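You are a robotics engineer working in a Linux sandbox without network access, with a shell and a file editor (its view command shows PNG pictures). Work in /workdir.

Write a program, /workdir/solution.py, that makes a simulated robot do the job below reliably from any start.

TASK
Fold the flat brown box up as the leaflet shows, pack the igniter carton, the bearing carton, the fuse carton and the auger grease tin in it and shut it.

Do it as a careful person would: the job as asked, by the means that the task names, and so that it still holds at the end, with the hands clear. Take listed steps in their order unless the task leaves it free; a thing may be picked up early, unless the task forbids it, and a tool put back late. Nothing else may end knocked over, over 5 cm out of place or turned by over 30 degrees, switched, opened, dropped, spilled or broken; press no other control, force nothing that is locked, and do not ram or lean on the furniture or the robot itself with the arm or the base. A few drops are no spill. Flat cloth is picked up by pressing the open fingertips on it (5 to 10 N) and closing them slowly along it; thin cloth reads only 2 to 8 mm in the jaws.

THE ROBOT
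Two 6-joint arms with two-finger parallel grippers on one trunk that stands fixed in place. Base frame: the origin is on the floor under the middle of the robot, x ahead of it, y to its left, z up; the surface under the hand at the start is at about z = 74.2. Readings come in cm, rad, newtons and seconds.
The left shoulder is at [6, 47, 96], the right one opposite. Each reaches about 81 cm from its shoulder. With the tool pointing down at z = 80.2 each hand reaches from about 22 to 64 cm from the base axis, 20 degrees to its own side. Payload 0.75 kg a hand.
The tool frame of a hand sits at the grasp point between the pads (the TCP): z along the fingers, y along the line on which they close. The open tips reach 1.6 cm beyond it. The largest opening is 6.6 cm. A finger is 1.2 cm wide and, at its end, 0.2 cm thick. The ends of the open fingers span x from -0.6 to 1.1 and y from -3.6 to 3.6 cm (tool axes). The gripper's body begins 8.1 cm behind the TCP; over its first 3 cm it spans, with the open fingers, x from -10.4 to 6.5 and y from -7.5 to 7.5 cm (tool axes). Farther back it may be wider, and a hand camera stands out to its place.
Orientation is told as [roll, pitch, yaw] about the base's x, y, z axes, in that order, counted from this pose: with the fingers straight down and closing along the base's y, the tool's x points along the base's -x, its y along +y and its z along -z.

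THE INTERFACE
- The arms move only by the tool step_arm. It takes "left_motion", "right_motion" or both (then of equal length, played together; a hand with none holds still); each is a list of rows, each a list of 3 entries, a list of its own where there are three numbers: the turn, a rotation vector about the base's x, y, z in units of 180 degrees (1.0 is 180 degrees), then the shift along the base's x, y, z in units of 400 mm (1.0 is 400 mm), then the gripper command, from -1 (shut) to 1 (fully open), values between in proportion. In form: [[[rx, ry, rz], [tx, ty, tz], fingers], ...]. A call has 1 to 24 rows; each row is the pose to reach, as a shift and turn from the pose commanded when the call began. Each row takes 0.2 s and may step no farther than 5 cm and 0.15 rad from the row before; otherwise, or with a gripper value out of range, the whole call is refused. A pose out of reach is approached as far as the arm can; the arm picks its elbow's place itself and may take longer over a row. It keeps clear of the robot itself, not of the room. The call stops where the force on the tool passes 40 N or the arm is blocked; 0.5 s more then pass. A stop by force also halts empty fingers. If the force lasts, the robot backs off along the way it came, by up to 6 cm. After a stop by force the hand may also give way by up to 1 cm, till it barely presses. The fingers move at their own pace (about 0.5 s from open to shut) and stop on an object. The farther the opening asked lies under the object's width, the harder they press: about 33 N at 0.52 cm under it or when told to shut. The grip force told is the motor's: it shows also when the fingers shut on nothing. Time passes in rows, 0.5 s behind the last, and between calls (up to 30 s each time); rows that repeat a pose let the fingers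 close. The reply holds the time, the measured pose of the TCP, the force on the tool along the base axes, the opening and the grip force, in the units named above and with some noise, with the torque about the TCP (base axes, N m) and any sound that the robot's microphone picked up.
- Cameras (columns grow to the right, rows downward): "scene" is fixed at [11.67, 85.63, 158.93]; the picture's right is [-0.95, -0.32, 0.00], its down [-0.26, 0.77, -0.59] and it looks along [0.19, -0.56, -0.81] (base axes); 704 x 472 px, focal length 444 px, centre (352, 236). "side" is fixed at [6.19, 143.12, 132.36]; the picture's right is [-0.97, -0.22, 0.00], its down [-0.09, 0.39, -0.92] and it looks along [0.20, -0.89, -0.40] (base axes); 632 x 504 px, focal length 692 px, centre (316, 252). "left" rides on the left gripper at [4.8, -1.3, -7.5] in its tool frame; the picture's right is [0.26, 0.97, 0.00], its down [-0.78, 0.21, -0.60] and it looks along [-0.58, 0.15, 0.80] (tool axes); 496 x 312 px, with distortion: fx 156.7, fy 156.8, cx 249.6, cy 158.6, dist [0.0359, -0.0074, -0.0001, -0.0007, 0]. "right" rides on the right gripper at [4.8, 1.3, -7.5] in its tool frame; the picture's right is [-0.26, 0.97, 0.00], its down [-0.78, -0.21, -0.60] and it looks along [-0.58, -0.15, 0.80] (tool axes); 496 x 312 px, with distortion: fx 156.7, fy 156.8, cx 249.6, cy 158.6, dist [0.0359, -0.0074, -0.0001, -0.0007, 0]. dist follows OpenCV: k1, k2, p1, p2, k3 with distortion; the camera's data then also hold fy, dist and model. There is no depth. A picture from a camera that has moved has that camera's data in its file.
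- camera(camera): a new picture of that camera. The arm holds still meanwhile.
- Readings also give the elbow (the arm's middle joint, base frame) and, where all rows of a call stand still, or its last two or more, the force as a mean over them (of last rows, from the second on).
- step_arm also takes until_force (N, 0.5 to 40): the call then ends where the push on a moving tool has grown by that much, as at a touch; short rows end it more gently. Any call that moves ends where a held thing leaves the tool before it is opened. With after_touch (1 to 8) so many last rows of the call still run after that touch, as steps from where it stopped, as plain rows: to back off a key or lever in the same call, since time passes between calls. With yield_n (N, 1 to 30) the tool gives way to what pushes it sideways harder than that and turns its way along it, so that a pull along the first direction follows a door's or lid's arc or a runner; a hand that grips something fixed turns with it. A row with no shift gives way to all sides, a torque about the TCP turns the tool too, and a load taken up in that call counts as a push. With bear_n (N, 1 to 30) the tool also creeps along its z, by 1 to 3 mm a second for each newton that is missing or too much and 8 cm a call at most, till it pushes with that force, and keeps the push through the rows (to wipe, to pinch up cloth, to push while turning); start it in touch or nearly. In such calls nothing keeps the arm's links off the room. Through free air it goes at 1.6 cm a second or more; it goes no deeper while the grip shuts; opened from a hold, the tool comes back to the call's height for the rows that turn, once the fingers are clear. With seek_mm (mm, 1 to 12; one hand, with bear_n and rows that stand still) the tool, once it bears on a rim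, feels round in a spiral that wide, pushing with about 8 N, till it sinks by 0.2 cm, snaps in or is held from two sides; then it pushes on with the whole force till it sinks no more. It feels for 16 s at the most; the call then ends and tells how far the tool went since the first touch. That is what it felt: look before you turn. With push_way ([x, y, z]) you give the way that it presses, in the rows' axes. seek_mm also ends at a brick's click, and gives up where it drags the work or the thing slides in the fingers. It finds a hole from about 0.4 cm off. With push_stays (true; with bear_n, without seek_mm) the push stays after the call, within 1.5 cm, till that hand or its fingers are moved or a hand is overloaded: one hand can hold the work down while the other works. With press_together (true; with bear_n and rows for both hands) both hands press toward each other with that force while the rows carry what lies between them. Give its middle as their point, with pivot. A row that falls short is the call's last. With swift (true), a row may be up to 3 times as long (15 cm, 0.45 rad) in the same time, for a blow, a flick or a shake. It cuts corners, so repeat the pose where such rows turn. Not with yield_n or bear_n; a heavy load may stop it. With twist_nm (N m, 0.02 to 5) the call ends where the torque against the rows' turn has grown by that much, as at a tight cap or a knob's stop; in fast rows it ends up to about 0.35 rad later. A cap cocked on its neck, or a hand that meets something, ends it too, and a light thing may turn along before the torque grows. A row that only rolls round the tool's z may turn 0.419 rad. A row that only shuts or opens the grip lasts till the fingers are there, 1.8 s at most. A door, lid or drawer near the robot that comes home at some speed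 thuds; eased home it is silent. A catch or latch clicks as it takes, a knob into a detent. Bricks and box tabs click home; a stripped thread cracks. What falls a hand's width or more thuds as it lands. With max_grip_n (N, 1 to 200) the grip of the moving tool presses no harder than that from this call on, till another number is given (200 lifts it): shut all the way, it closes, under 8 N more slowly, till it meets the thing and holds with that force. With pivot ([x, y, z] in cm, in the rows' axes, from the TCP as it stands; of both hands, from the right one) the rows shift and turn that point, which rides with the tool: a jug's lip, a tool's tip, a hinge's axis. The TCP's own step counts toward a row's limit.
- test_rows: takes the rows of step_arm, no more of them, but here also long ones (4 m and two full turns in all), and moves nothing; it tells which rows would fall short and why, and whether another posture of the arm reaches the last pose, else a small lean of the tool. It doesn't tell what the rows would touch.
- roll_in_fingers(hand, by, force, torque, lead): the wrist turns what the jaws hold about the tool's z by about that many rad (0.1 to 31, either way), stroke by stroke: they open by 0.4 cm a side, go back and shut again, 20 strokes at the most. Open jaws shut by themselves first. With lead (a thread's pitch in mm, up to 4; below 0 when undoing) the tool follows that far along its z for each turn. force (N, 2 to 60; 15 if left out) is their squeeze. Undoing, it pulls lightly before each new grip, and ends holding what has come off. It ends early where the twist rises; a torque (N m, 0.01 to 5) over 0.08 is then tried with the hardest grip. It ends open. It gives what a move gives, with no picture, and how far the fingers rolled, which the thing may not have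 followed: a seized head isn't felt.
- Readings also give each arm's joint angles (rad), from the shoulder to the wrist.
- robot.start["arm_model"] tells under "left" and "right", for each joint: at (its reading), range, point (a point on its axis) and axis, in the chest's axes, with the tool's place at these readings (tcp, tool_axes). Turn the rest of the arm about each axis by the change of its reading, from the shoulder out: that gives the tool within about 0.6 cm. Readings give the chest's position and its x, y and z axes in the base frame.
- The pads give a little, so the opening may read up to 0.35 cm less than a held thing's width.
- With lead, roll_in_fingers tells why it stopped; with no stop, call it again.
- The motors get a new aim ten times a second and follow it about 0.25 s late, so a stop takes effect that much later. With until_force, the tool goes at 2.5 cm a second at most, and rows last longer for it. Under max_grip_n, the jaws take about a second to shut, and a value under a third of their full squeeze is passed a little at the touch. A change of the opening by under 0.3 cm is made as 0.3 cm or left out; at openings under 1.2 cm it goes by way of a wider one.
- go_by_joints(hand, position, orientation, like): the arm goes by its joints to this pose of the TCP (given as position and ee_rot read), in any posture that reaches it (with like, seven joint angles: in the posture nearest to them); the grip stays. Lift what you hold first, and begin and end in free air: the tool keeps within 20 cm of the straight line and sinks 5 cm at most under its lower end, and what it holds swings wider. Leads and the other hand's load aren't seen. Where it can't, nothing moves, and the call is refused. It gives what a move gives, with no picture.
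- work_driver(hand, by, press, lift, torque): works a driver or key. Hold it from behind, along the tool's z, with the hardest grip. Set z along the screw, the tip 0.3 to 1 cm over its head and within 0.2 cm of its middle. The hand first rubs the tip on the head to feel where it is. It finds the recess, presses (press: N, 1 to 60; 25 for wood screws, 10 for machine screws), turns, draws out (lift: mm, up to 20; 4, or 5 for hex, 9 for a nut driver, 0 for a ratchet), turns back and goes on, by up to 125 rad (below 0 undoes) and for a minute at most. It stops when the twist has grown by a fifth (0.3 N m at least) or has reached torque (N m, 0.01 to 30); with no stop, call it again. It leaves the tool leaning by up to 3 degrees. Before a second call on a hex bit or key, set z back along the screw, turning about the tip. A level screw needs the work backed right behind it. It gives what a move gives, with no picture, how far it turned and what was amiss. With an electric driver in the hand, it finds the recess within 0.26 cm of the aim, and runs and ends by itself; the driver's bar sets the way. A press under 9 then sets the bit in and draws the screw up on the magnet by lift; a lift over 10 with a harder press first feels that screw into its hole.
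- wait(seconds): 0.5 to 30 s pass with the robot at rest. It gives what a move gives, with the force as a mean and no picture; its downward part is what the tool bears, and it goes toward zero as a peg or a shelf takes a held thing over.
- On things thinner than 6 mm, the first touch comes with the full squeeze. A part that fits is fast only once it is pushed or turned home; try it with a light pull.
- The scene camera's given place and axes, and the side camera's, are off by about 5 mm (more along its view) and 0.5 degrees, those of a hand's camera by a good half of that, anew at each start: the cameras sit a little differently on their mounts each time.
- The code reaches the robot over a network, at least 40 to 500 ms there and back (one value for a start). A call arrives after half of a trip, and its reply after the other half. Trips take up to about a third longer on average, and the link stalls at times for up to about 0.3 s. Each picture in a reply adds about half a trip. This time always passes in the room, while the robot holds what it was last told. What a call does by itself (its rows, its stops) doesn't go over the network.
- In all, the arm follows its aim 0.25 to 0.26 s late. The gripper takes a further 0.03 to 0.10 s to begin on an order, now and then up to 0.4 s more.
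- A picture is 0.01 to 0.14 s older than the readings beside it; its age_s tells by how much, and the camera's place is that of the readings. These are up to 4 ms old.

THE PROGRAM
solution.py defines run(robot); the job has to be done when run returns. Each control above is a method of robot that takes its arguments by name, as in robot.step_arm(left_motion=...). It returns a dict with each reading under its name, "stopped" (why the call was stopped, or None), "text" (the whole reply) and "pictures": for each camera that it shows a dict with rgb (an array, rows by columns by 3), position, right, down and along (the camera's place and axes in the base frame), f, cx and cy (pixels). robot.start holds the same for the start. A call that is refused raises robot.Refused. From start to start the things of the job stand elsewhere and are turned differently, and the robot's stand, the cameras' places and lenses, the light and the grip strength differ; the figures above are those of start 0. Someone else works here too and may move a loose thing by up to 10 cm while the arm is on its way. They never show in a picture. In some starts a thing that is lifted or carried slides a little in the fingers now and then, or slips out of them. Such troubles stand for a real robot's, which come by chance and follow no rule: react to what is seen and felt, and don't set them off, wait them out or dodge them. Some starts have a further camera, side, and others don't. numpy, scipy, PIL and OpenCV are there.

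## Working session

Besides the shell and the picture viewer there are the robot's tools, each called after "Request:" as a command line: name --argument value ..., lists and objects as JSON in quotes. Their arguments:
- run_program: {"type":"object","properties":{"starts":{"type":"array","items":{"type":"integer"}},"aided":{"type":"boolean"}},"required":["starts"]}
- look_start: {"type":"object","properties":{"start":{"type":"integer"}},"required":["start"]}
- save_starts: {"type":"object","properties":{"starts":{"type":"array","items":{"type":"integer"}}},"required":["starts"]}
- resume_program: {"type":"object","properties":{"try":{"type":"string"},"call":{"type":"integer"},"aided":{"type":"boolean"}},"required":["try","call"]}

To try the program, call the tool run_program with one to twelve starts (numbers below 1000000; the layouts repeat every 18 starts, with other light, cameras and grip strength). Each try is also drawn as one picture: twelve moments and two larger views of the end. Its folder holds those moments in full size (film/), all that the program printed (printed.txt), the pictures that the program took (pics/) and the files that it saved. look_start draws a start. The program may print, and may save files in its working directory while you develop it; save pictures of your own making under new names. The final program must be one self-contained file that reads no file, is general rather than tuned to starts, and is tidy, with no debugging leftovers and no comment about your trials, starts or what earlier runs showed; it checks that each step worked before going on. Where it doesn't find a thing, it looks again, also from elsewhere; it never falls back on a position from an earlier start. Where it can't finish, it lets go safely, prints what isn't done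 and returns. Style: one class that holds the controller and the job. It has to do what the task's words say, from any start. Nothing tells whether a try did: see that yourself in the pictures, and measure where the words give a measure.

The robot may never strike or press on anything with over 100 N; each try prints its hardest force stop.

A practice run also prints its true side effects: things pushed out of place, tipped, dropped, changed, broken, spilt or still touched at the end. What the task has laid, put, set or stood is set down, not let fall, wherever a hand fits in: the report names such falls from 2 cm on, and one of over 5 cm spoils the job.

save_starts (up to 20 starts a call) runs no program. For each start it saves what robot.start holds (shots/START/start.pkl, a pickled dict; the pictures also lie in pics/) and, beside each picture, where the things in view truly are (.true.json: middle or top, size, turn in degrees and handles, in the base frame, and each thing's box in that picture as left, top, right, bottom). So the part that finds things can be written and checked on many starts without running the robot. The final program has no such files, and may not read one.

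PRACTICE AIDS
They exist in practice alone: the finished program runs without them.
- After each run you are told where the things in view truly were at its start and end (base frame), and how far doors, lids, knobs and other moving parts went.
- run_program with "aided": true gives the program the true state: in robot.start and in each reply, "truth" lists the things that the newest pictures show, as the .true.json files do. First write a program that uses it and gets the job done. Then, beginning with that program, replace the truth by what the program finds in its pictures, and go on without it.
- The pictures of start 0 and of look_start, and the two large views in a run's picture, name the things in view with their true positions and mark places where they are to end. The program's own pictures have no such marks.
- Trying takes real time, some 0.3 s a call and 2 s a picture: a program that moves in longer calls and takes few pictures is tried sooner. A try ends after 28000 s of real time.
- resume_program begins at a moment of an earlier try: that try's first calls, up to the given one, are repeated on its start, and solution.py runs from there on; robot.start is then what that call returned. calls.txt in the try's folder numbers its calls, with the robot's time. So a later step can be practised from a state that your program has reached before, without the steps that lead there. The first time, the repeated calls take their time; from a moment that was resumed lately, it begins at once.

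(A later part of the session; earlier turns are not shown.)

View /workdir/pics/a.png

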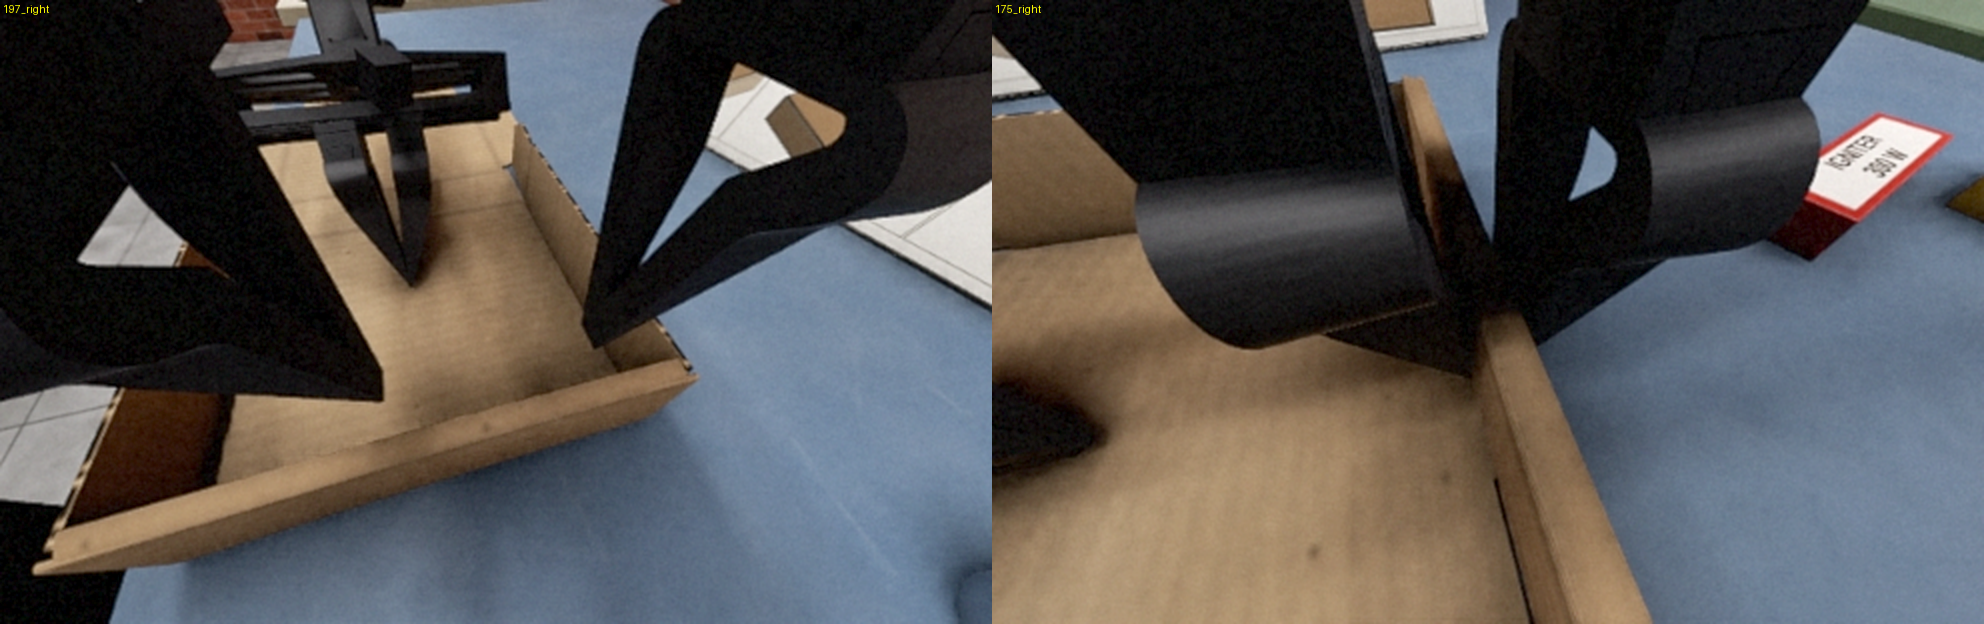

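```bash
cd /workdir && ls && wc -l *.py && cat core.py
```

```text
__pycache__
cal0.py
core.py
ctl.py
dev.py
dry.py
exp.py
fits.pkl
geo.py
job.py
lib.py
mont.py
pics
plot.py
runs
shots
solution.py
start0
summ.py
sysid.py
t.py
vis0.py
   25 cal0.py
  276 core.py
  100 ctl.py
   54 dev.py
   44 dry.py
    9 exp.py
   26 geo.py
  106 job.py
  111 lib.py
   16 mont.py
   14 plot.py
    5 solution.py
   11 summ.py
   25 sysid.py
    4 t.py
   52 vis0.py
  878 total
import re
from types import SimpleNamespace

import cv2
import numpy as np

HANDS = ('left', 'right')
X, Y, Z = np.eye(3)
JOINTS = [0, 1, 3, 4, 5, 6]
STIFFNESS = np.array([180., 280, 280, 60, 110, 20])
OPEN = 6.6


def vec(*a):
    return np.array(a, float)


def unit(v):
    return np.asarray(v, float) / np.linalg.norm(v)


def turn(rotvec):
    return cv2.Rodrigues(np.asarray(rotvec, float))[0]


def rotvec(R):
    return cv2.Rodrigues(R)[0].ravel()


def rot(axis, degrees):
    return turn(unit(axis) * np.radians(degrees))


def cs(degrees):
    return np.cos(np.radians(degrees)), np.sin(np.radians(degrees))


def tool(yaw, lean_y=0, lean_x=0):
    """Fingers down and turned by yaw, then swung to point toward +y, then toward +x."""
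    return rot(Y, -lean_x) @ rot(X, lean_y) @ rot(Z, yaw) @ np.diag([-1., 1, -1])


class Core:
    carrying = False
    def __init__(self, robot):
        self.robot = robot
        self.reply = robot.start
        self.arms = {h: self.new_arm(h) for h in HANDS}
        self.origin, self.axes = vec(35, 10, 74.2), np.eye(3)

    def log(self, *a):
        pass

    # ---------------------------------------------------------------- arm model
    def new_arm(self, hand):
        model = self.robot.start['arm_model'][hand]
        chest = np.array(self.robot.start['chest position'])
        u, _, vt = np.linalg.svd(np.array(model['tool_axes']).T)
        arm = SimpleNamespace(
            hand=hand, zero=np.array(model['at'])[JOINTS], limits=np.array(model['range'])[JOINTS],
            points=np.array(model['point'])[JOINTS] + chest, axes=np.array([unit(model['axis'][j]) for j in JOINTS]),
            tcp=np.array(model['tcp']) + chest, tool=u @ vt, offset=np.zeros(6), shift=np.zeros(3),
            slack=np.zeros(6), bias=np.zeros(6), push=np.zeros(3), touch=np.zeros(3), grip=OPEN,
            doubt=np.diag(np.r_[[.5] * 3, [.02] * 3, np.radians([.15, .5, .4, .2, .2, .2])] ** 2))
        self.read(arm)
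        p, R = self.forward(arm, arm.q)[:2]
        arm.aim, arm.goal = (p + Z, R), arm.q
        return arm

    def read(self, arm):
        arm.q = np.array(self.reply[arm.hand + '_joint angles'])[JOINTS]
        arm.force = np.array(self.reply[arm.hand + '_ft_force'])
        arm.width = self.reply[arm.hand + '_grip_width']

    def forward(self, arm, q):
        """Tool position, tool axes and Jacobian at these joint angles."""
        R, t, axes, points = np.eye(3), np.zeros(3), [], []
        for axis, point, angle in zip(arm.axes, arm.points, q - arm.zero):
            axes.append(R @ axis)
            points.append(R @ point + t)
            Q = turn(axis * angle)
            t, R = t + R @ (point - Q @ point), R @ Q
        p = R @ arm.tcp + t
        return p, R @ arm.tool, np.vstack([np.cross(axes, p - np.array(points)).T, np.array(axes).T])

    def inverse(self, arm, p, R, q):
        """Joint angles near q for a tool pose, and what is left of the error in cm."""
        weight = vec(1, 1, 1, 20, 20, 20)
        for _ in range(80):
            P, Q, J = self.forward(arm, q)
            error = weight * np.r_[p - P, rotvec(R @ Q.T)]
            if np.abs(error).max() < 2e-3:
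                break
            J = J * weight[:, None]
            step = np.linalg.solve(J.T @ J + 0.05 * np.eye(6), J.T @ error)
            q = q + step * min(1, 0.3 / np.abs(step).max())
        return q, np.abs(error).max()

    def true_pose(self, arm, q=None):
        p, R, _ = self.forward(arm, (arm.q if q is None else q) + arm.offset)
        return p + arm.shift, R

    def joints_for(self, arm, p, R, near=None):
        """Motor angles that put the real tool at a pose, or None where that is out of reach."""
        if near is None:
            wrist = p - 20 * R[:, 2] - arm.points[1]
            seed = vec(np.arctan2(wrist[1], wrist[0]) * np.sign(arm.axes[0, 2]), 0.5, 1.2, 0, 1.4, 0)
            twist = self.forward(arm, seed)[1].T @ R
            seed[5] = np.arctan2(twist[1, 0], twist[0, 0]) * np.sign(arm.axes[5] @ arm.tool[:, 2])
        else:
            seed = near + arm.offset
        q, error = self.inverse(arm, p - arm.shift, R, seed)
        q = q - arm.offset
        if near is None:
            q[5] = (q[5] + np.pi) % (2 * np.pi) - np.pi
        inside = np.all((q > arm.limits[:, 0] + 0.03) & (q < arm.limits[:, 1] - 0.03))
        self.last_q = q
        return q if inside and error < 0.05 and q[2] > 0.3 and q[4] > 0.12 else None

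    def lag(self, arm, q):
        """How far the motors' aim has to lead the joints, for gravity and friction."""
        p, R, _ = self.forward(arm, q)
        out = [np.hypot(*(p - back * R[:, 2] - arm.points[1])[:2]) for back in (20, 11)]
        load = 2.75 * np.sin(q[1] + 0.197) + 0.043 * out[0] + 0.093 * out[1]
        friction = vec(.15, .13 * load, .48, .18, .22, .17)
        return arm.bias + np.radians(vec(0, -.15 * load, -.3, 0, .1, 0) + arm.slack * friction)

    def learn(self, arm, moved):
        """Kalman update of the commanded pose and the joints' sag from a stop in free air."""
        aimed = self.inverse(arm, *arm.aim, arm.q)[0]
        _, R, J = self.forward(arm, aimed)
        J[3:] = R.T @ J[3:]
        H = np.hstack([-np.linalg.inv(J), np.eye(6)])
        noise = np.radians([.1, .25, .25, .2, .2, .2]) * np.where(moved, 1, [2, 6, 3, 2, 2, 2])
        P = arm.doubt + np.diag(np.r_[[.02] * 3, [.0005] * 3, np.radians([.05, .15, .15, .1, .1, .1])] ** 2)
        gain = P @ H.T @ np.linalg.inv(H @ P @ H.T + np.diag(noise ** 2))
        change = gain @ (aimed - arm.q - self.lag(arm, arm.q))
        arm.doubt = (np.eye(12) - gain @ H) @ P
        arm.aim = (arm.aim[0] + change[:3], arm.aim[1] @ turn(change[3:6]))
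        arm.bias = arm.bias + change[6:]

    # ---------------------------------------------------------------- moving
    def spot(self, point, R, side=None, width=0., grip=None, push=(0, 0, 0)):
        """A waypoint in the box's frame: the lowest corner of a fingertip at point.

        side names the finger by the direction in which it lies; push is the force it shall exert."""
        y = 0 if side is None else np.sign(R[:, 1] @ side) * width / 2
        touch = vec(-0.6 * np.clip(R[2, 0] * 10, -1, 1), y, 1.6)
        R = self.axes @ R
        return SimpleNamespace(p=self.origin + self.axes @ vec(*point) - R @ touch, R=R, touch=touch, grip=grip,
                               push=self.axes @ vec(*push), q=None)

    def here(self, hand, shift=(0, 0, 0), grip=None):
        """A waypoint at the hand's present goal, shifted along the base axes, with no push."""
        arm = self.arms[hand]
        p, R = self.true_pose(arm, arm.goal)
        return SimpleNamespace(p=p + shift, R=R, touch=arm.touch, grip=grip, push=np.zeros(3), q=None)

    def plan(self, ways, step, swing):
        """Joint angles, grip, push and contact point of each hand for each row."""
        rows = {h: [] for h in ways}
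        state = {h: (self.arms[h].goal, self.arms[h].grip, self.arms[h].push, self.arms[h].touch) for h in ways}
        for i in range(max(map(len, ways.values()))):
            ends = {h: way[min(i, len(way) - 1)] for h, way in ways.items()}
            starts = {h: self.true_pose(self.arms[h], state[h][0]) for h in ways}
            count = 1
            for h, end in ends.items():
                angle = np.linalg.norm(rotvec(end.R @ starts[h][1].T))
                if end.q is not None:
                    angle = max(angle, np.abs(end.q - state[h][0]).max())
                count = max(count, int(max(np.linalg.norm(end.p - starts[h][0]) / step, angle / swing)) + 1)
            for h, end in ends.items():
                (q0, grip, push, touch), (p, R) = state[h], starts[h]
                q, w = q0, rotvec(end.R @ R.T)
                for f in np.arange(1, count + 1) / count:
                    if end.q is not None:
                        q = q0 + f * (end.q - q0)
                    else:
                        Q = turn(w * f) @ R
                        tip = (1 - f) * (p + R @ end.touch) + f * (end.p + end.R @ end.touch)
                        q = self.joints_for(self.arms[h], tip - Q @ end.touch, Q, q)
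                    if q is None:
                        raise RuntimeError(f'the {h} hand cannot reach {end.p.round(1)} {np.degrees(self.last_q).round()}')
                    rows[h].append((q, grip if end.grip is None else end.grip, push + f * (end.push - push), end.touch))
                state[h] = rows[h][-1]
        return rows

    def aim_for(self, arm, q, grip, push, touch):
        arm.slack = np.clip(arm.slack + (q - arm.goal) / 0.002, -1, 1)
        arm.goal, arm.grip, arm.push, arm.touch = q, grip, push, touch
        _, R, J = self.forward(arm, q + arm.offset)
        torque = J.T @ np.r_[push, np.cross(R @ touch, push)] / 100
        return self.forward(arm, q + self.lag(arm, q) + torque / STIFFNESS)[:2] + (grip,)

    def move(self, left=None, right=None, step=3., swing=0.12, dwell=1, free=(), **options):
        """Play waypoints on one or both hands. Hands named in free end in free air. False where stopped."""
        ways = {h: w if isinstance(w, list) else [w] for h, w in zip(HANDS, (left, right)) if w is not None}
        plan = self.plan(ways, step, swing)
        arms = [self.arms[h] for h in ways]
        before = [arm.q for arm in arms]
        aims = [[self.aim_for(arm, *row) for row in plan[arm.hand] + plan[arm.hand][-1:] * dwell] for arm in arms]
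        if not self.play([dict(zip(ways, row)) for row in zip(*aims)], options):
            for arm in self.arms.values():
                if arm.hand in ways or self.reply['stopped']:
                    arm.aim, arm.goal, arm.push = self.forward(arm, arm.q)[:2], arm.q, np.zeros(3)
                    arm.doubt[:6, :6] += np.diag([1.] * 3 + [.001] * 3)
            return False
        for arm, q in zip(arms, before):
            arm.error = self.true_pose(arm)[0] - self.true_pose(arm, arm.goal)[0]
            if arm.hand in free:
                self.learn(arm, (np.abs(arm.slack) > 0.99) & ((arm.q - q) * arm.slack > 0.004))
                arm.goal = arm.q
        return True

    def play(self, aims, options):
        """Send aims to the motors. Card that merely shifts between the jaws doesn't end the motion."""
        while aims:
            rows, last = [], {h: self.arms[h].aim for h in aims[0]}
            for i, row in enumerate(aims):
                gaps = {h: (row[h][0] - p, rotvec(row[h][1] @ R.T)) for h, (p, R, *_) in last.items()}
                count = 1 + int(max(max(np.linalg.norm(d) / 4.9, np.linalg.norm(w) / 0.147) for d, w in gaps.values()))
                rows += [(i + int(f == 1), {h: (last[h][0] + f * d, turn(f * w) @ last[h][1], row[h][2])
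                                            for h, (d, w) in gaps.items()}) for f in np.arange(1, count + 1) / count]
                last = row
            rows = rows[:24]
            motions = {}
            for h in last:
                p0, R0 = self.arms[h].aim
                motions[h + '_motion'] = [[(rotvec(R @ R0.T) / np.pi).tolist(), ((p - p0) / 40).tolist(),
                                           float(np.clip(grip / 3.3 - 1, -1, 1))] for p, R, grip in (r[h] for _, r in rows)]
            self.call('step_arm', **motions, **options)
            slipped = re.search(r'stopped in row (\d+).*held thing left', self.reply['text'])
            if slipped and not self.carrying:
                idle = {h: (*arm.aim, arm.grip) for h, arm in self.arms.items()}
                aims = [{**idle, **row} for row in aims[max(0, rows[int(slipped[1]) - 1][0] - 1):]]
                for arm in self.arms.values():
                    arm.aim = self.forward(arm, arm.q)[:2]
                    arm.doubt[:6, :6] += np.diag([.05] * 3 + [.0001] * 3)
            elif self.reply['stopped'] or 'out of reach' in self.reply['text']:
                return False
            else:
                for h, (p, R, _) in rows[-1][1].items():
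                    self.arms[h].aim = (p, R)
                aims = aims[rows[-1][0]:]
        return True

    def call(self, name, **arguments):
        self.reply = getattr(self.robot, name)(**arguments)
        if 'left_joint angles' in self.reply:
            for arm in self.arms.values():
                self.read(arm)
        return self.reply

    def raised(self, way, rise, grip=None):
        return SimpleNamespace(**{**vars(way), 'p': way.p + rise * Z, 'push': np.zeros(3), 'grip': grip, 'q': None})

    def travel(self, left=None, right=None, height=9., **options):
        """Rise till the fingertips are height over the table, swing over and sink to the waypoints."""
        ways = {}
        for hand, way in zip(HANDS, (left, right)):
            if way is not None:
                now, level = self.here(hand), self.origin[2] + height + 1.6
                over = self.raised(way, max(0, level - way.p[2]), way.grip)
                over.q = self.joints_for(self.arms[hand], over.p, over.R)
                if over.q is None:
                    raise RuntimeError(f'the {hand} hand cannot reach {over.p.round(1)} {np.degrees(self.last_q).round()}')
                ways[hand] = [self.raised(now, max(0, level - now.p[2])), over, way]
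        return self.move(**ways, step=4, free=list(ways), **options)

    def approach(self, left=None, right=None, gaps=(4, 1.5, 0.5), height=9., **options):
        """Come to just over the waypoints, in stages that each correct the aim."""
        ways = {h: w for h, w in zip(HANDS, (left, right)) if w is not None}
        done = self.travel(**{h: self.raised(w, gaps[0], w.grip) for h, w in ways.items()}, height=height, **options)
        for gap in gaps[1:]:
            done = done and self.move(**{h: self.raised(w, gap) for h, w in ways.items()}, free=list(ways))
        return done
```

```bash
cd /workdir && cat dev.py job.py dry.py solution.py
```

```text
import pickle,time,traceback
from core import *
np.set_printoptions(precision=2,suppress=True,linewidth=200)
CAL4={'left':([-1.26,-0.71,0.93,1.8,-1.01,-4.62],[-0.49,-0.13,-0.09]),'right':([1.64,0.18,0.12,-4.77,-0.06,2.65],[-0.02,0.3,-0.37])}
class DevMix:
    strict=True
    def dev(s,resume=None):
        s.out=open('log.txt','w'); s.n=0; s.seen={}; s.shown={}; s.t0=time.time()
        if resume:
            s.__dict__.update(pickle.load(open('/workdir/runs/%s/state_%d.pkl'%resume,'rb')))
        s.note(s.reply); return s
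    def save(s,tag=''):
        pickle.dump({k:v for k,v in s.__dict__.items() if k not in('robot','out','reply','t0','shown')},open('state_%d.pkl'%s.n,'wb')); s.log('== saved',s.n,tag,'clock',s.reply.get('clock'),'real',round(time.time()-s.t0))
    def log(s,*a): print(*a,file=s.out,flush=True)
    def note(s,r):
        for t in r.get('truth',[]): s.seen[t['name'].replace('flat brown box ','').replace('flat brown box','box')]=t
    def call(s,name,**k):
        r=super().call(name,**k); s.n+=1; s.note(r)
        extra=[l for l in r['text'].split('\n') if l and not l.startswith(("stops so","left_",'right_','chest','clock','left joints','right joints','picture','camera'))]
        if extra and name!='camera': s.log('   >>',s.n,' | '.join(extra)[:200])
        if s.strict and (r['stopped'] and 'held thing' not in r['text'] or 'out of reach' in r['text']): raise RuntimeError('stopped')
        return r
    def ang(s,n): return s.seen.get(n,{}).get('now',0)
    def changes(s):
        o=[]
        for n,t in sorted(s.seen.items()):
            if 'now' in t:
                k=''.join(w[0] for w in n.split()).upper(); v=round(t['now'])
                if s.shown.get(k,0)!=v: o.append(f'{k}={v}'); s.shown[k]=v
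        t=s.seen.get('box')
        if t:
            v=(*t['centre'],t['yaw'],t['tilt']); p=s.shown.get('box')
            if p is None or np.abs(np.subtract(v,p)).max()>0.25: o.append('box=%g,%g,%g/%g/%g'%v); s.shown['box']=v
        return ' '.join(o)
    def show(s,h,tag=''):
        a=s.arms[h]; p,R=s.true_pose(a); t=s.axes.T@(p+R@a.touch-s.origin)
        s.log(f"#{s.n} {tag} {h[0]} tip={t.round(1)} e={np.round(s.axes.T@getattr(a,'error',0*t),1)} F={(s.axes.T@a.force).round(0)} w={a.width}",s.changes())
    def sync(s):
        T={t['name'].replace('flat brown box ','').replace('flat brown box','box'):t for t in s.reply['truth']}
        if 'box' not in T: s.call('camera',camera='scene'); s.call('camera',camera='side'); T=s.seen
        s.origin=vec(*T['box']['centre'][:2],74.2); yaw=T['box']['yaw']
        for n,f in(('front wall',lambda a:np.arctan2(-a[1],-a[0])),('back wall',lambda a:np.arctan2(a[1],a[0]))):
            if n in T:
                y=np.degrees(f(T[n]['axis']))
                if abs(y-yaw)<1: yaw=(y+yaw)/2
                break
        s.axes=rot(Z,yaw)
    def cal4(s):
        for h,(o,sh) in CAL4.items(): s.arms[h].offset=np.radians(o); s.arms[h].shift=vec(*sh)
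    def stages(s,*fs):
        try:
            for f in fs:
                s.log('--',getattr(f,'__name__','')); f(); s.save()
        except Exception: s.log(traceback.format_exc(limit=-4)); s.show('left'); s.show('right')
from dev import *
class Job(DevMix,Core):
    def tip(s,h):
        p,R=s.true_pose(s.arms[h]); return p+R@s.arms[h].touch
    def drag(s,x,y,yaw,v=(8,-8),tol=.6):
        def hands(push,z=.3): return dict(left=s.spot((0,v[0],z),tool(-90,-25),grip=0,push=(0,0,-push)),right=s.spot((0,v[1],z),tool(90,25),grip=0,push=(0,0,-push)))
        for k in range(3):
            d=vec(x,y,74.2)-s.origin; da=yaw-np.degrees(rotvec(s.axes)[2])
            if np.linalg.norm(d)<tol and abs(da)<tol*4: break
            s.approach(**hands(0),gaps=(3,.7),height=9 if k==0 else 3); s.move(**hands(6))
            s.origin=s.origin+1.15*d+unit(d)*.4; s.axes=rot(Z,1.4*da)@s.axes
            s.move(**hands(6),step=3); s.move(**hands(0,4)); s.sync(); s.show('left','drag')
    def start_side(s,m):
        n='right side' if m>0 else 'left side'; inward=vec(-m,0,0); lean=25 if m>0 else 28
        def pa(t,w,z=.3,grip=None,P=0): return s.spot((m*9,5.5,z),tool(90,0,m*t),inward,w,grip,(0,0,-P))
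        def pb(t,w,z=.3,grip=None,P=0): return s.spot((m*9,-6,z),tool(90,lean,m*t),inward,w,grip,(0,0,-P))
        for tr in range(3):
            s.approach(left=pa(-2.5,OPEN,grip=OPEN),right=pb(-1.5,OPEN,1.5,grip=OPEN))
            s.move(left=pa(-2.5,OPEN,P=20)); s.move(left=pa(-2.5,6.05,grip=0,P=20),max_grip_n=9,dwell=5); w=s.arms['left'].width
            s.move(left=pa(5,w,P=20),swing=0.05); s.show('left','lift')
            if s.ang(n)>4:
                s.move(right=pb(-1.5,OPEN,P=20)); s.move(right=pb(-1.5,5.9,grip=0,P=20),max_grip_n=14,dwell=5); w=s.arms['right'].width
                s.move(left=pa(5,OPEN,grip=OPEN,P=20),dwell=2); s.show('right','A open'); w=s.arms['right'].width
                if s.ang(n)>4: break
            s.move(left=pa(0,OPEN,3),right=pb(0,OPEN,3)); s.sync()
        else: raise RuntimeError('no lift')
        s.move(left=[pa(0,OPEN,.5),pa(0,OPEN,8),s.spot((0,14,10),tool(90))])
        s.move(right=pb(42,w,P=20),swing=0.06); s.show('right','45')
        s.move(right=pb(42,OPEN,grip=OPEN,P=8),dwell=2); s.move(right=[pb(0,OPEN,.5),pb(0,OPEN,8)]); s.sync(); s.show('right','rel')
    def sweep_side(s,m,top=170):
        n='right side' if m>0 else 'left side'; out=vec(m,0,0)
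        def hold(P): return s.spot((0,5,.3),tool(-90,-35,0),grip=0,push=(0,0,-P))
        def at(x,z,F=(0,0,0)): return s.spot((m*x,-4.5,z),tool(90,28,m*np.interp(x,[10,15],[0,4])),out,OPEN,OPEN,F)
        def push(a,F=0):
            c,si=cs(a); r=np.interp(a,[80,120],[4.93,4.0]); drop=np.interp(a,[80,120],[1.6,0])
            return at(10.15+r*c+.15*si,max(0,.15+r*si-.15*c-drop),(-m*F*(si if a>90 else 1),0,F*min(c,0)))
        a=s.ang(n); c,si=cs(a)
        first=at(10.15+4.93*c+1.2,max(0,4.93*si-1.8))
        s.approach(left=hold(0),right=first,max_grip_n=200); s.move(left=hold(20),right=first); s.sync()
        s.move(right=[first,push(a,6)],step=.5); s.show('right','edge')
        a0=a
        for a in list(range(45,top,25))+[top]:
            s.move(right=[push(x,6) for x in np.linspace(a0,a,5)],step=.7); s.show('right',a); a0=a
        s.call('wait',seconds=3)
        s.move(right=[push(top),push(top-30),push(120),at(13,7)]); s.show('right','rel')
        s.move(left=s.here('left',(0,0,3))); s.sync()
    def holder(s,hand,P,v=None,flip=False):
        e=1 if hand=='left' else -1
        return s.spot((0,4*e if v is None else v,.3),tool(90*e if flip else -90*e,-32*e),grip=0,push=(0,0,-P))
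    def ears(s,e,top=162):
        hand,other=('right','left') if e<0 else ('left','right')
        s.approach(**{other:s.holder(other,0)},gaps=(3,.7),max_grip_n=200); s.move(**{other:s.holder(other,15)}); s.sync()
        for m in (1,-1):
            side=('right' if m>0 else 'left'); n=side+(' front' if e<0 else ' back')+' ear'
            def at(a,finger,w,gap=0,z=.8,F=0,r=4.3):
                c,si=cs(a); d,nrm=vec(-m*si,e*c,0),vec(m*c,e*si,0)
                p=vec(m*10.2,e*8.8,z)+r*d+(.55*abs(si)+.15+gap)*nrm+e*.55*Y
                w=w if w is not None else 10.3-m*p[0]+np.interp(a,[100,140],[1.4,0])
                return s.spot(p,tool(-90*e,-24*e),finger*m*X,w,w,-F*nrm)
            a=s.ang(n)
            s.approach(**{hand:at(a,1,4,1.)},gaps=(5.5,1.5,0),height=7)
            s.move(**{hand:[at(x,1,4,F=4) for x in np.linspace(a,80,8)]+[at(80,1,w,F=4) for w in (2.6,1.3,0)]+[at(80,-1,w,F=4) for w in (1.4,2.8,4.2,5.6)]},step=1.5); s.show(hand,80); a=80
            for a1 in (125,top):
                s.move(**{hand:[at(x,-1,None,F=3*(x<130)) for x in np.linspace(a,a1,5)]},step=1.5); s.show(hand,a1); a=a1
            s.move(**{hand:[at(x,-1,None) for x in (150,135,120,100)]+[at(80,-1,5.6,1),at(80,-1,5.6,1,7)]},step=1.5); s.sync(); s.show(hand,'rel')
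    def front_lift(s,top=75):
        def wall(grip,tilt=0,P=0,width=0):
            w=s.spot((10.35,-1,2.8+36.4*np.tan(np.radians(tilt))),tool(90,-25-tilt),grip=grip,push=(0,0,-P)); return w
        def at(a,F=0,gap=0):
            c,si=cs(a); L=np.interp(a,[12,60],[35,20]); drop=2.0
            return s.spot((5.5,-9.15-10.4*c+drop*cs(L+3)[1]-gap,.15+10.4*si-drop*cs(L+3)[0]),tool(0,L),-Y,5,5,F*vec(0,si,c))
        s.move(left=s.here('left',(0,0,3)))
        s.approach(left=wall(3.5),right=at(10,gap=3.5),gaps=(4,0)); s.move(left=wall(0),max_grip_n=25,dwell=4); s.show('left','grip')
        s.move(left=wall(0,3.5)); s.show('left','tilt'); s.log(s.seen['inner wall']['centre'])
        s.move(right=at(10),step=1); s.show('right','under')
        s.move(left=wall(0,0,12)); s.show('left','down'); a=10
        for a1 in (30,50,top):
            s.move(right=[at(x,4) for x in np.linspace(a,a1,4)[1:]],step=2); s.show('right',a1); a=a1
        s.move(right=[at(x) for x in (60,45,30)]+[at(25,gap=4)],step=2); s.show('right','rel')
        s.move(left=[wall(3),wall(3)],dwell=2); s.move(left=s.here('left',(0,0,5))); s.sync()
        s.approach(left=s.holder('left',0,3,True),gaps=(3,.7),max_grip_n=200,height=7); s.move(left=s.holder('left',20,3,True)); s.sync(); s.show('left','hold')
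    def front_roll(s):
        def low(a,gap=0):
            c,si=cs(a); return s.spot((0,-9.15-10*c-.3-gap,.15+10*si-1.8),tool(0,28),Y,1.5,1.5,(0,4*(gap==0),0))
        def at(t,grip=None):
            c,si=cs(t); c2,s2=cs(min(t*.7,90)); L=np.interp(t,[90,115,135,160],[28,24,13,0]); r=np.interp(t,[90,125],[3.6,4.1])
            v,z=-9.15+.68*s2+r*si-.15*c,5.05+.68*c2+r*c+.15*si
            w=np.interp(t,[0,40,70],[1.5,.8,.1])+(v+9.3)/cs(L)[0]
            F=np.interp(t,[0,30,110,140,170,180],[3,5,7,10,10,4])
            return s.spot((0,v,z),tool(0,L),Y,w,w if grip is None else grip,F*vec(0,c,-si) if t<90 else -F*Z)
        a=s.ang('front wall')+(s.ang('wall top')+s.ang('inner wall'))/2
        assert a>20
        s.move(right=[s.here('right',(0,-2,0)),low(a,3)],free=['right'])
        s.move(right=[low(x) for x in np.linspace(a,85,6)]+[at(0)],step=1.5); s.show('right',0); t=0
        for t1 in (90,130,150,160,170,180):
            s.move(right=[at(x) for x in np.arange(t+10,t1+1,10)],step=1); s.show('right',t1); t=t1
        s.move(right=at(180,0),dwell=3); s.show('right','squeeze'); s.call('camera',camera='right'); s.call('camera',camera='left')
        s.move(right=s.here('right',grip=3),dwell=2); s.show('right','open')
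        s.move(right=s.here('right',(0,0,7))); s.show('right','up'); s.call('camera',camera='right')
    def seat(s):
        s.call('wait',seconds=1); s.sync()
        for u,P in((0,8),(0,18),(5.5,18)):
            def at(P,z=5.3): return s.spot((u,-8.6,z),tool(90,0),grip=0,push=(0,0,-P))
            s.approach(right=at(0),gaps=(2,.6),height=7); s.move(right=at(P)); s.show('right',P); s.log(s.reply['text'].replace('\n','|')[-330:],[k for k in s.reply if 'left' not in k and 'right' not in k])
            s.move(right=at(0,7)); s.show('right','up')
        s.move(right=s.spot((3,-7,7),tool(90,0),grip=OPEN)); s.call('camera',camera='right')
"""Dry run of solution.py on a purely kinematic stand-in: catches reach and Python errors."""
import sys,pickle,os,copy
sys.path.insert(0,'/workdir')
import dev
from dev import *
class Fake:
    class Refused(Exception): pass
    def __init__(f,n):
        f.start=pickle.load(open(f'/workdir/shots/{n}/start.pkl','rb')); f.start.setdefault('truth',[]); f.job=None; f.t=0; f.cmd={}
        import json,glob
        T={}
        for p in sorted(glob.glob(f'/workdir/shots/{n}/pics/*.true.json')):
            j=json.load(open(p)); j=j if isinstance(j,list) else j.get('things',j)
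            for t in j: T[t['name']]=t
        f.start['truth']=list(T.values()); f.minq={}
    def rep(f):
        r=dict(f.start); r['pictures']={}; r['text']=''; r['stopped']=None; r['clock']=round(f.t,1); r['truth']=[]
        for h,a in f.job.arms.items():
            q=np.zeros(7); q[JOINTS]=a.goal; r[h+'_joint angles']=q.tolist(); r[h+'_grip_width']=max(a.grip,0.) if a.grip>0 or not f.hold else f.hold
        return r
    hold=0
    def step_arm(f,**k):
        f.t+=.5+.2*max(len(v) for n,v in k.items() if n.endswith('motion')); f.hold=4.5 if k.get('max_grip_n',200)<100 else 0
        return f.rep()
    def wait(f,seconds): f.t+=seconds; return f.rep()
    def camera(f,camera): 
        r=f.rep(); r['pictures']={camera:f.start['pictures'].get(camera)}; return r
    def test_rows(f,**k): return f.rep()
f=Fake(int(sys.argv[1]) if len(sys.argv)>1 else 4)
od=DevMix.dev
def d(s,resume=None):
    f.job=s; s.dry=True; od(s,resume); s.out=sys.stdout; s.lim={}
    if resume: s.reply=f.rep()
    return s
DevMix.dev=d; DevMix.save=lambda s,tag='':print('== ok, clock',round(f.t),{h:'j2<%d j3>%d j5>%d |j4|<%d |j6|<%d'%tuple(v) for h,v in s.lim.items()},s.lim.clear() or '')
DevMix.sync=lambda s:None; DevMix.show=lambda s,*a:None; Core.learn=lambda *a:None
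oa=DevMix.ang; DevMix.ang=lambda s,n:oa(s,n) if abs(oa(s,n))>3 else getattr(s,"expect",23)
of=Core.aim_for
def af(s,arm,q,*a):
    d=np.degrees(q); v=s.lim.get(arm.hand,[-99,999,999,0,0]); s.lim[arm.hand]=[max(v[0],d[1]),min(v[1],d[2]),min(v[2],d[4]),max(v[3],abs(d[3])),max(v[4],abs(d[5]))]
    return of(s,arm,q,*a)
Core.aim_for=af
os.makedirs('/tmp/dry',exist_ok=True); os.chdir('/tmp/dry')
import solution; solution.run(f)
import sys; sys.path.insert(0,'/workdir')
from job import *
def run(robot):
    s=Job(robot).dev(('036_start4',137))
    s.stages(s.seat)
```

```bash
cd /workdir && ls runs | tail -8 && cat runs/037_start4/log.txt && ls runs/037_start4 runs/037_start4/pics && cat runs/036_start4/log.txt && tail -30 runs/037_start4/calls.txt
```

```text
030_start4
031_start4
032_start4
033_start4
034_start4
035_start4
036_start4
037_start4
-- seat
#141 8 r tip=[-0.1 -8.8  5. ] e=[-0.1 -0.2 -0.3] F=[ 1. -1. 15.] w=0.0 FW=90 IW=108 LBE=-20 LFE=90 LS=89 RBE=-6 RFE=90 RS=88 WT=70 box=35.6,7.7,74.3/0/0
ight_grip_width: 0.0|right_grip_force: 24.7|right_joint angles: [0.967, 0.843, 0.0, 1.072, 0.084, 1.237, -0.621]|right_elbow: [21.01, -25.31, 111.48]|right joints allow a turn about the tool's z of: [3.665, -2.443]|chest position: [-0.02, -0.02, 95.99]|chest axes: [[1.0, 0.0, 0.0005], [0.0, 1.0, 0.0002], [-0.0005, -0.0002, 1.0]] ['stopped', 'text', 'clock', 'chest position', 'chest axes', 'truth', 'pictures']
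#142 up r tip=[-0.  -8.6  6.8] e=[-0.   0.1 -0.2] F=[-1. -1. -2.] w=0.0 
#145 18 r tip=[-0.2 -8.8  5. ] e=[-0.2 -0.2 -0.3] F=[ 2.  2. 23.] w=0.0 
|right_grip_width: 0.0|right_grip_force: 25.0|right_joint angles: [0.97, 0.836, 0.0, 1.084, 0.082, 1.227, -0.621]|right_elbow: [20.88, -25.3, 111.68]|right joints allow a turn about the tool's z of: [3.665, -2.443]|chest position: [-0.03, -0.01, 95.99]|chest axes: [[1.0, 0.0, 0.0006], [0.0, 1.0, 0.0001], [-0.0006, -0.0001, 1.0]] ['stopped', 'text', 'clock', 'chest position', 'chest axes', 'truth', 'pictures']
#146 up r tip=[-0.1 -8.7  7.1] e=[-0.1 -0.1  0.1] F=[-1. -1. -2.] w=0.0 
#149 18 r tip=[ 5.3 -8.9  4.9] e=[-0.2 -0.3 -0.4] F=[-4. -5. 18.] w=0.0 IW=107
]|right_grip_width: 0.0|right_grip_force: 25.3|right_joint angles: [0.888, 0.99, 0.0, 0.789, 0.082, 1.377, -0.7]|right_elbow: [23.88, -25.01, 107.52]|right joints allow a turn about the tool's z of: [3.665, -2.269]|chest position: [-0.03, -0.01, 95.99]|chest axes: [[1.0, 0.0, 0.0006], [0.0, 1.0, 0.0001], [-0.0006, -0.0001, 1.0]] ['stopped', 'text', 'clock', 'chest position', 'chest axes', 'truth', 'pictures']
#150 up r tip=[ 5.4 -8.8  7. ] e=[-0.1 -0.2  0. ] F=[-0.  0. -2.] w=0.0 
== saved 152  clock None real 24
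runs/037_start4:
calls.txt
film
film.png
log.txt
pics
printed.txt
solution.py
state_152.pkl

runs/037_start4/pics:
180_right.json
180_right.png
197_right.json
197_right.png
-- front_roll
#125 0 r tip=[-0.1 -9.   9.3] e=[-0.1  0.3 -0.1] F=[-4. -6. -1.] w=1.5 FW=87 IW=5 LBE=-20 LFE=89 LS=86 RBE=-6 RFE=89 RS=82 WT=6 box=35.6,7.8,74.3/0/0
#126 90 r tip=[-0.2 -4.9  5.4] e=[-0.2  0.1 -0.1] F=[-1. -1.  5.] w=5.11 FW=88 IW=14 LFE=93 LS=87 RFE=95 RS=86 WT=74
#127 130 r tip=[-0.1 -5.5  1.9] e=[-0.1 -0.2 -0.6] F=[-2. -3.  6.] w=4.35 IW=37 LFE=90 LS=90 RFE=90 RS=90 WT=97
#128 150 r tip=[-0.2 -6.4  0.7] e=[-0.2 -0.1 -0.8] F=[-0.  1.  4.] w=3.28 FW=89 IW=59
#129 160 r tip=[-0.3 -6.7  0.7] e=[-0.3  0.2 -0.6] F=[-1.  0.  3.] w=2.58 IW=62
#130 170 r tip=[-0.3 -7.2  0.7] e=[-0.3  0.4 -0.4] F=[3. 8. 0.] w=2.07 IW=78 WT=86
#131 180 r tip=[-0.2 -8.1  0.7] e=[-0.2  0.2 -0.3] F=[3. 6. 0.] w=1.18 FW=90 IW=106 RS=89 WT=70
#132 squeeze r tip=[-0.2 -8.2  0.7] e=[-0.2  0.1 -0.2] F=[3. 8. 0.] w=0.83 IW=109 WT=71
#135 open r tip=[ 0.  -8.5  0.7] e=[ 0.  -0.2 -0.2] F=[ 4.  5. -2.] w=3.02 IW=108 WT=70
#136 up r tip=[ 0.3 -8.6  7.9] e=[ 0.2 -0.3 -0. ] F=[-0. -1. -3.] w=3.02 
== saved 137  clock None real 28
123 259.9 s step_arm
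124 261.5 s step_arm
125 265.4 s step_arm
126 268.3 s step_arm
127 270.1 s step_arm
128 271.8 s step_arm
129 273.0 s step_arm
130 274.4 s step_arm
131 276.1 s step_arm
132 278.0 s step_arm
133 278.3 s camera
134 278.9 s camera
135 280.5 s step_arm
136 282.2 s step_arm
137 282.5 s camera
138 284.5 s wait
139 288.8 s step_arm
140 290.2 s step_arm
141 291.5 s step_arm
142 292.9 s step_arm
143 294.6 s step_arm
144 295.8 s step_arm
145 297.1 s step_arm
146 298.5 s step_arm
147 300.6 s step_arm
148 301.8 s step_arm
149 303.1 s step_arm
150 304.5 s step_arm
151 305.8 s step_arm
152 306.1 s camera
```

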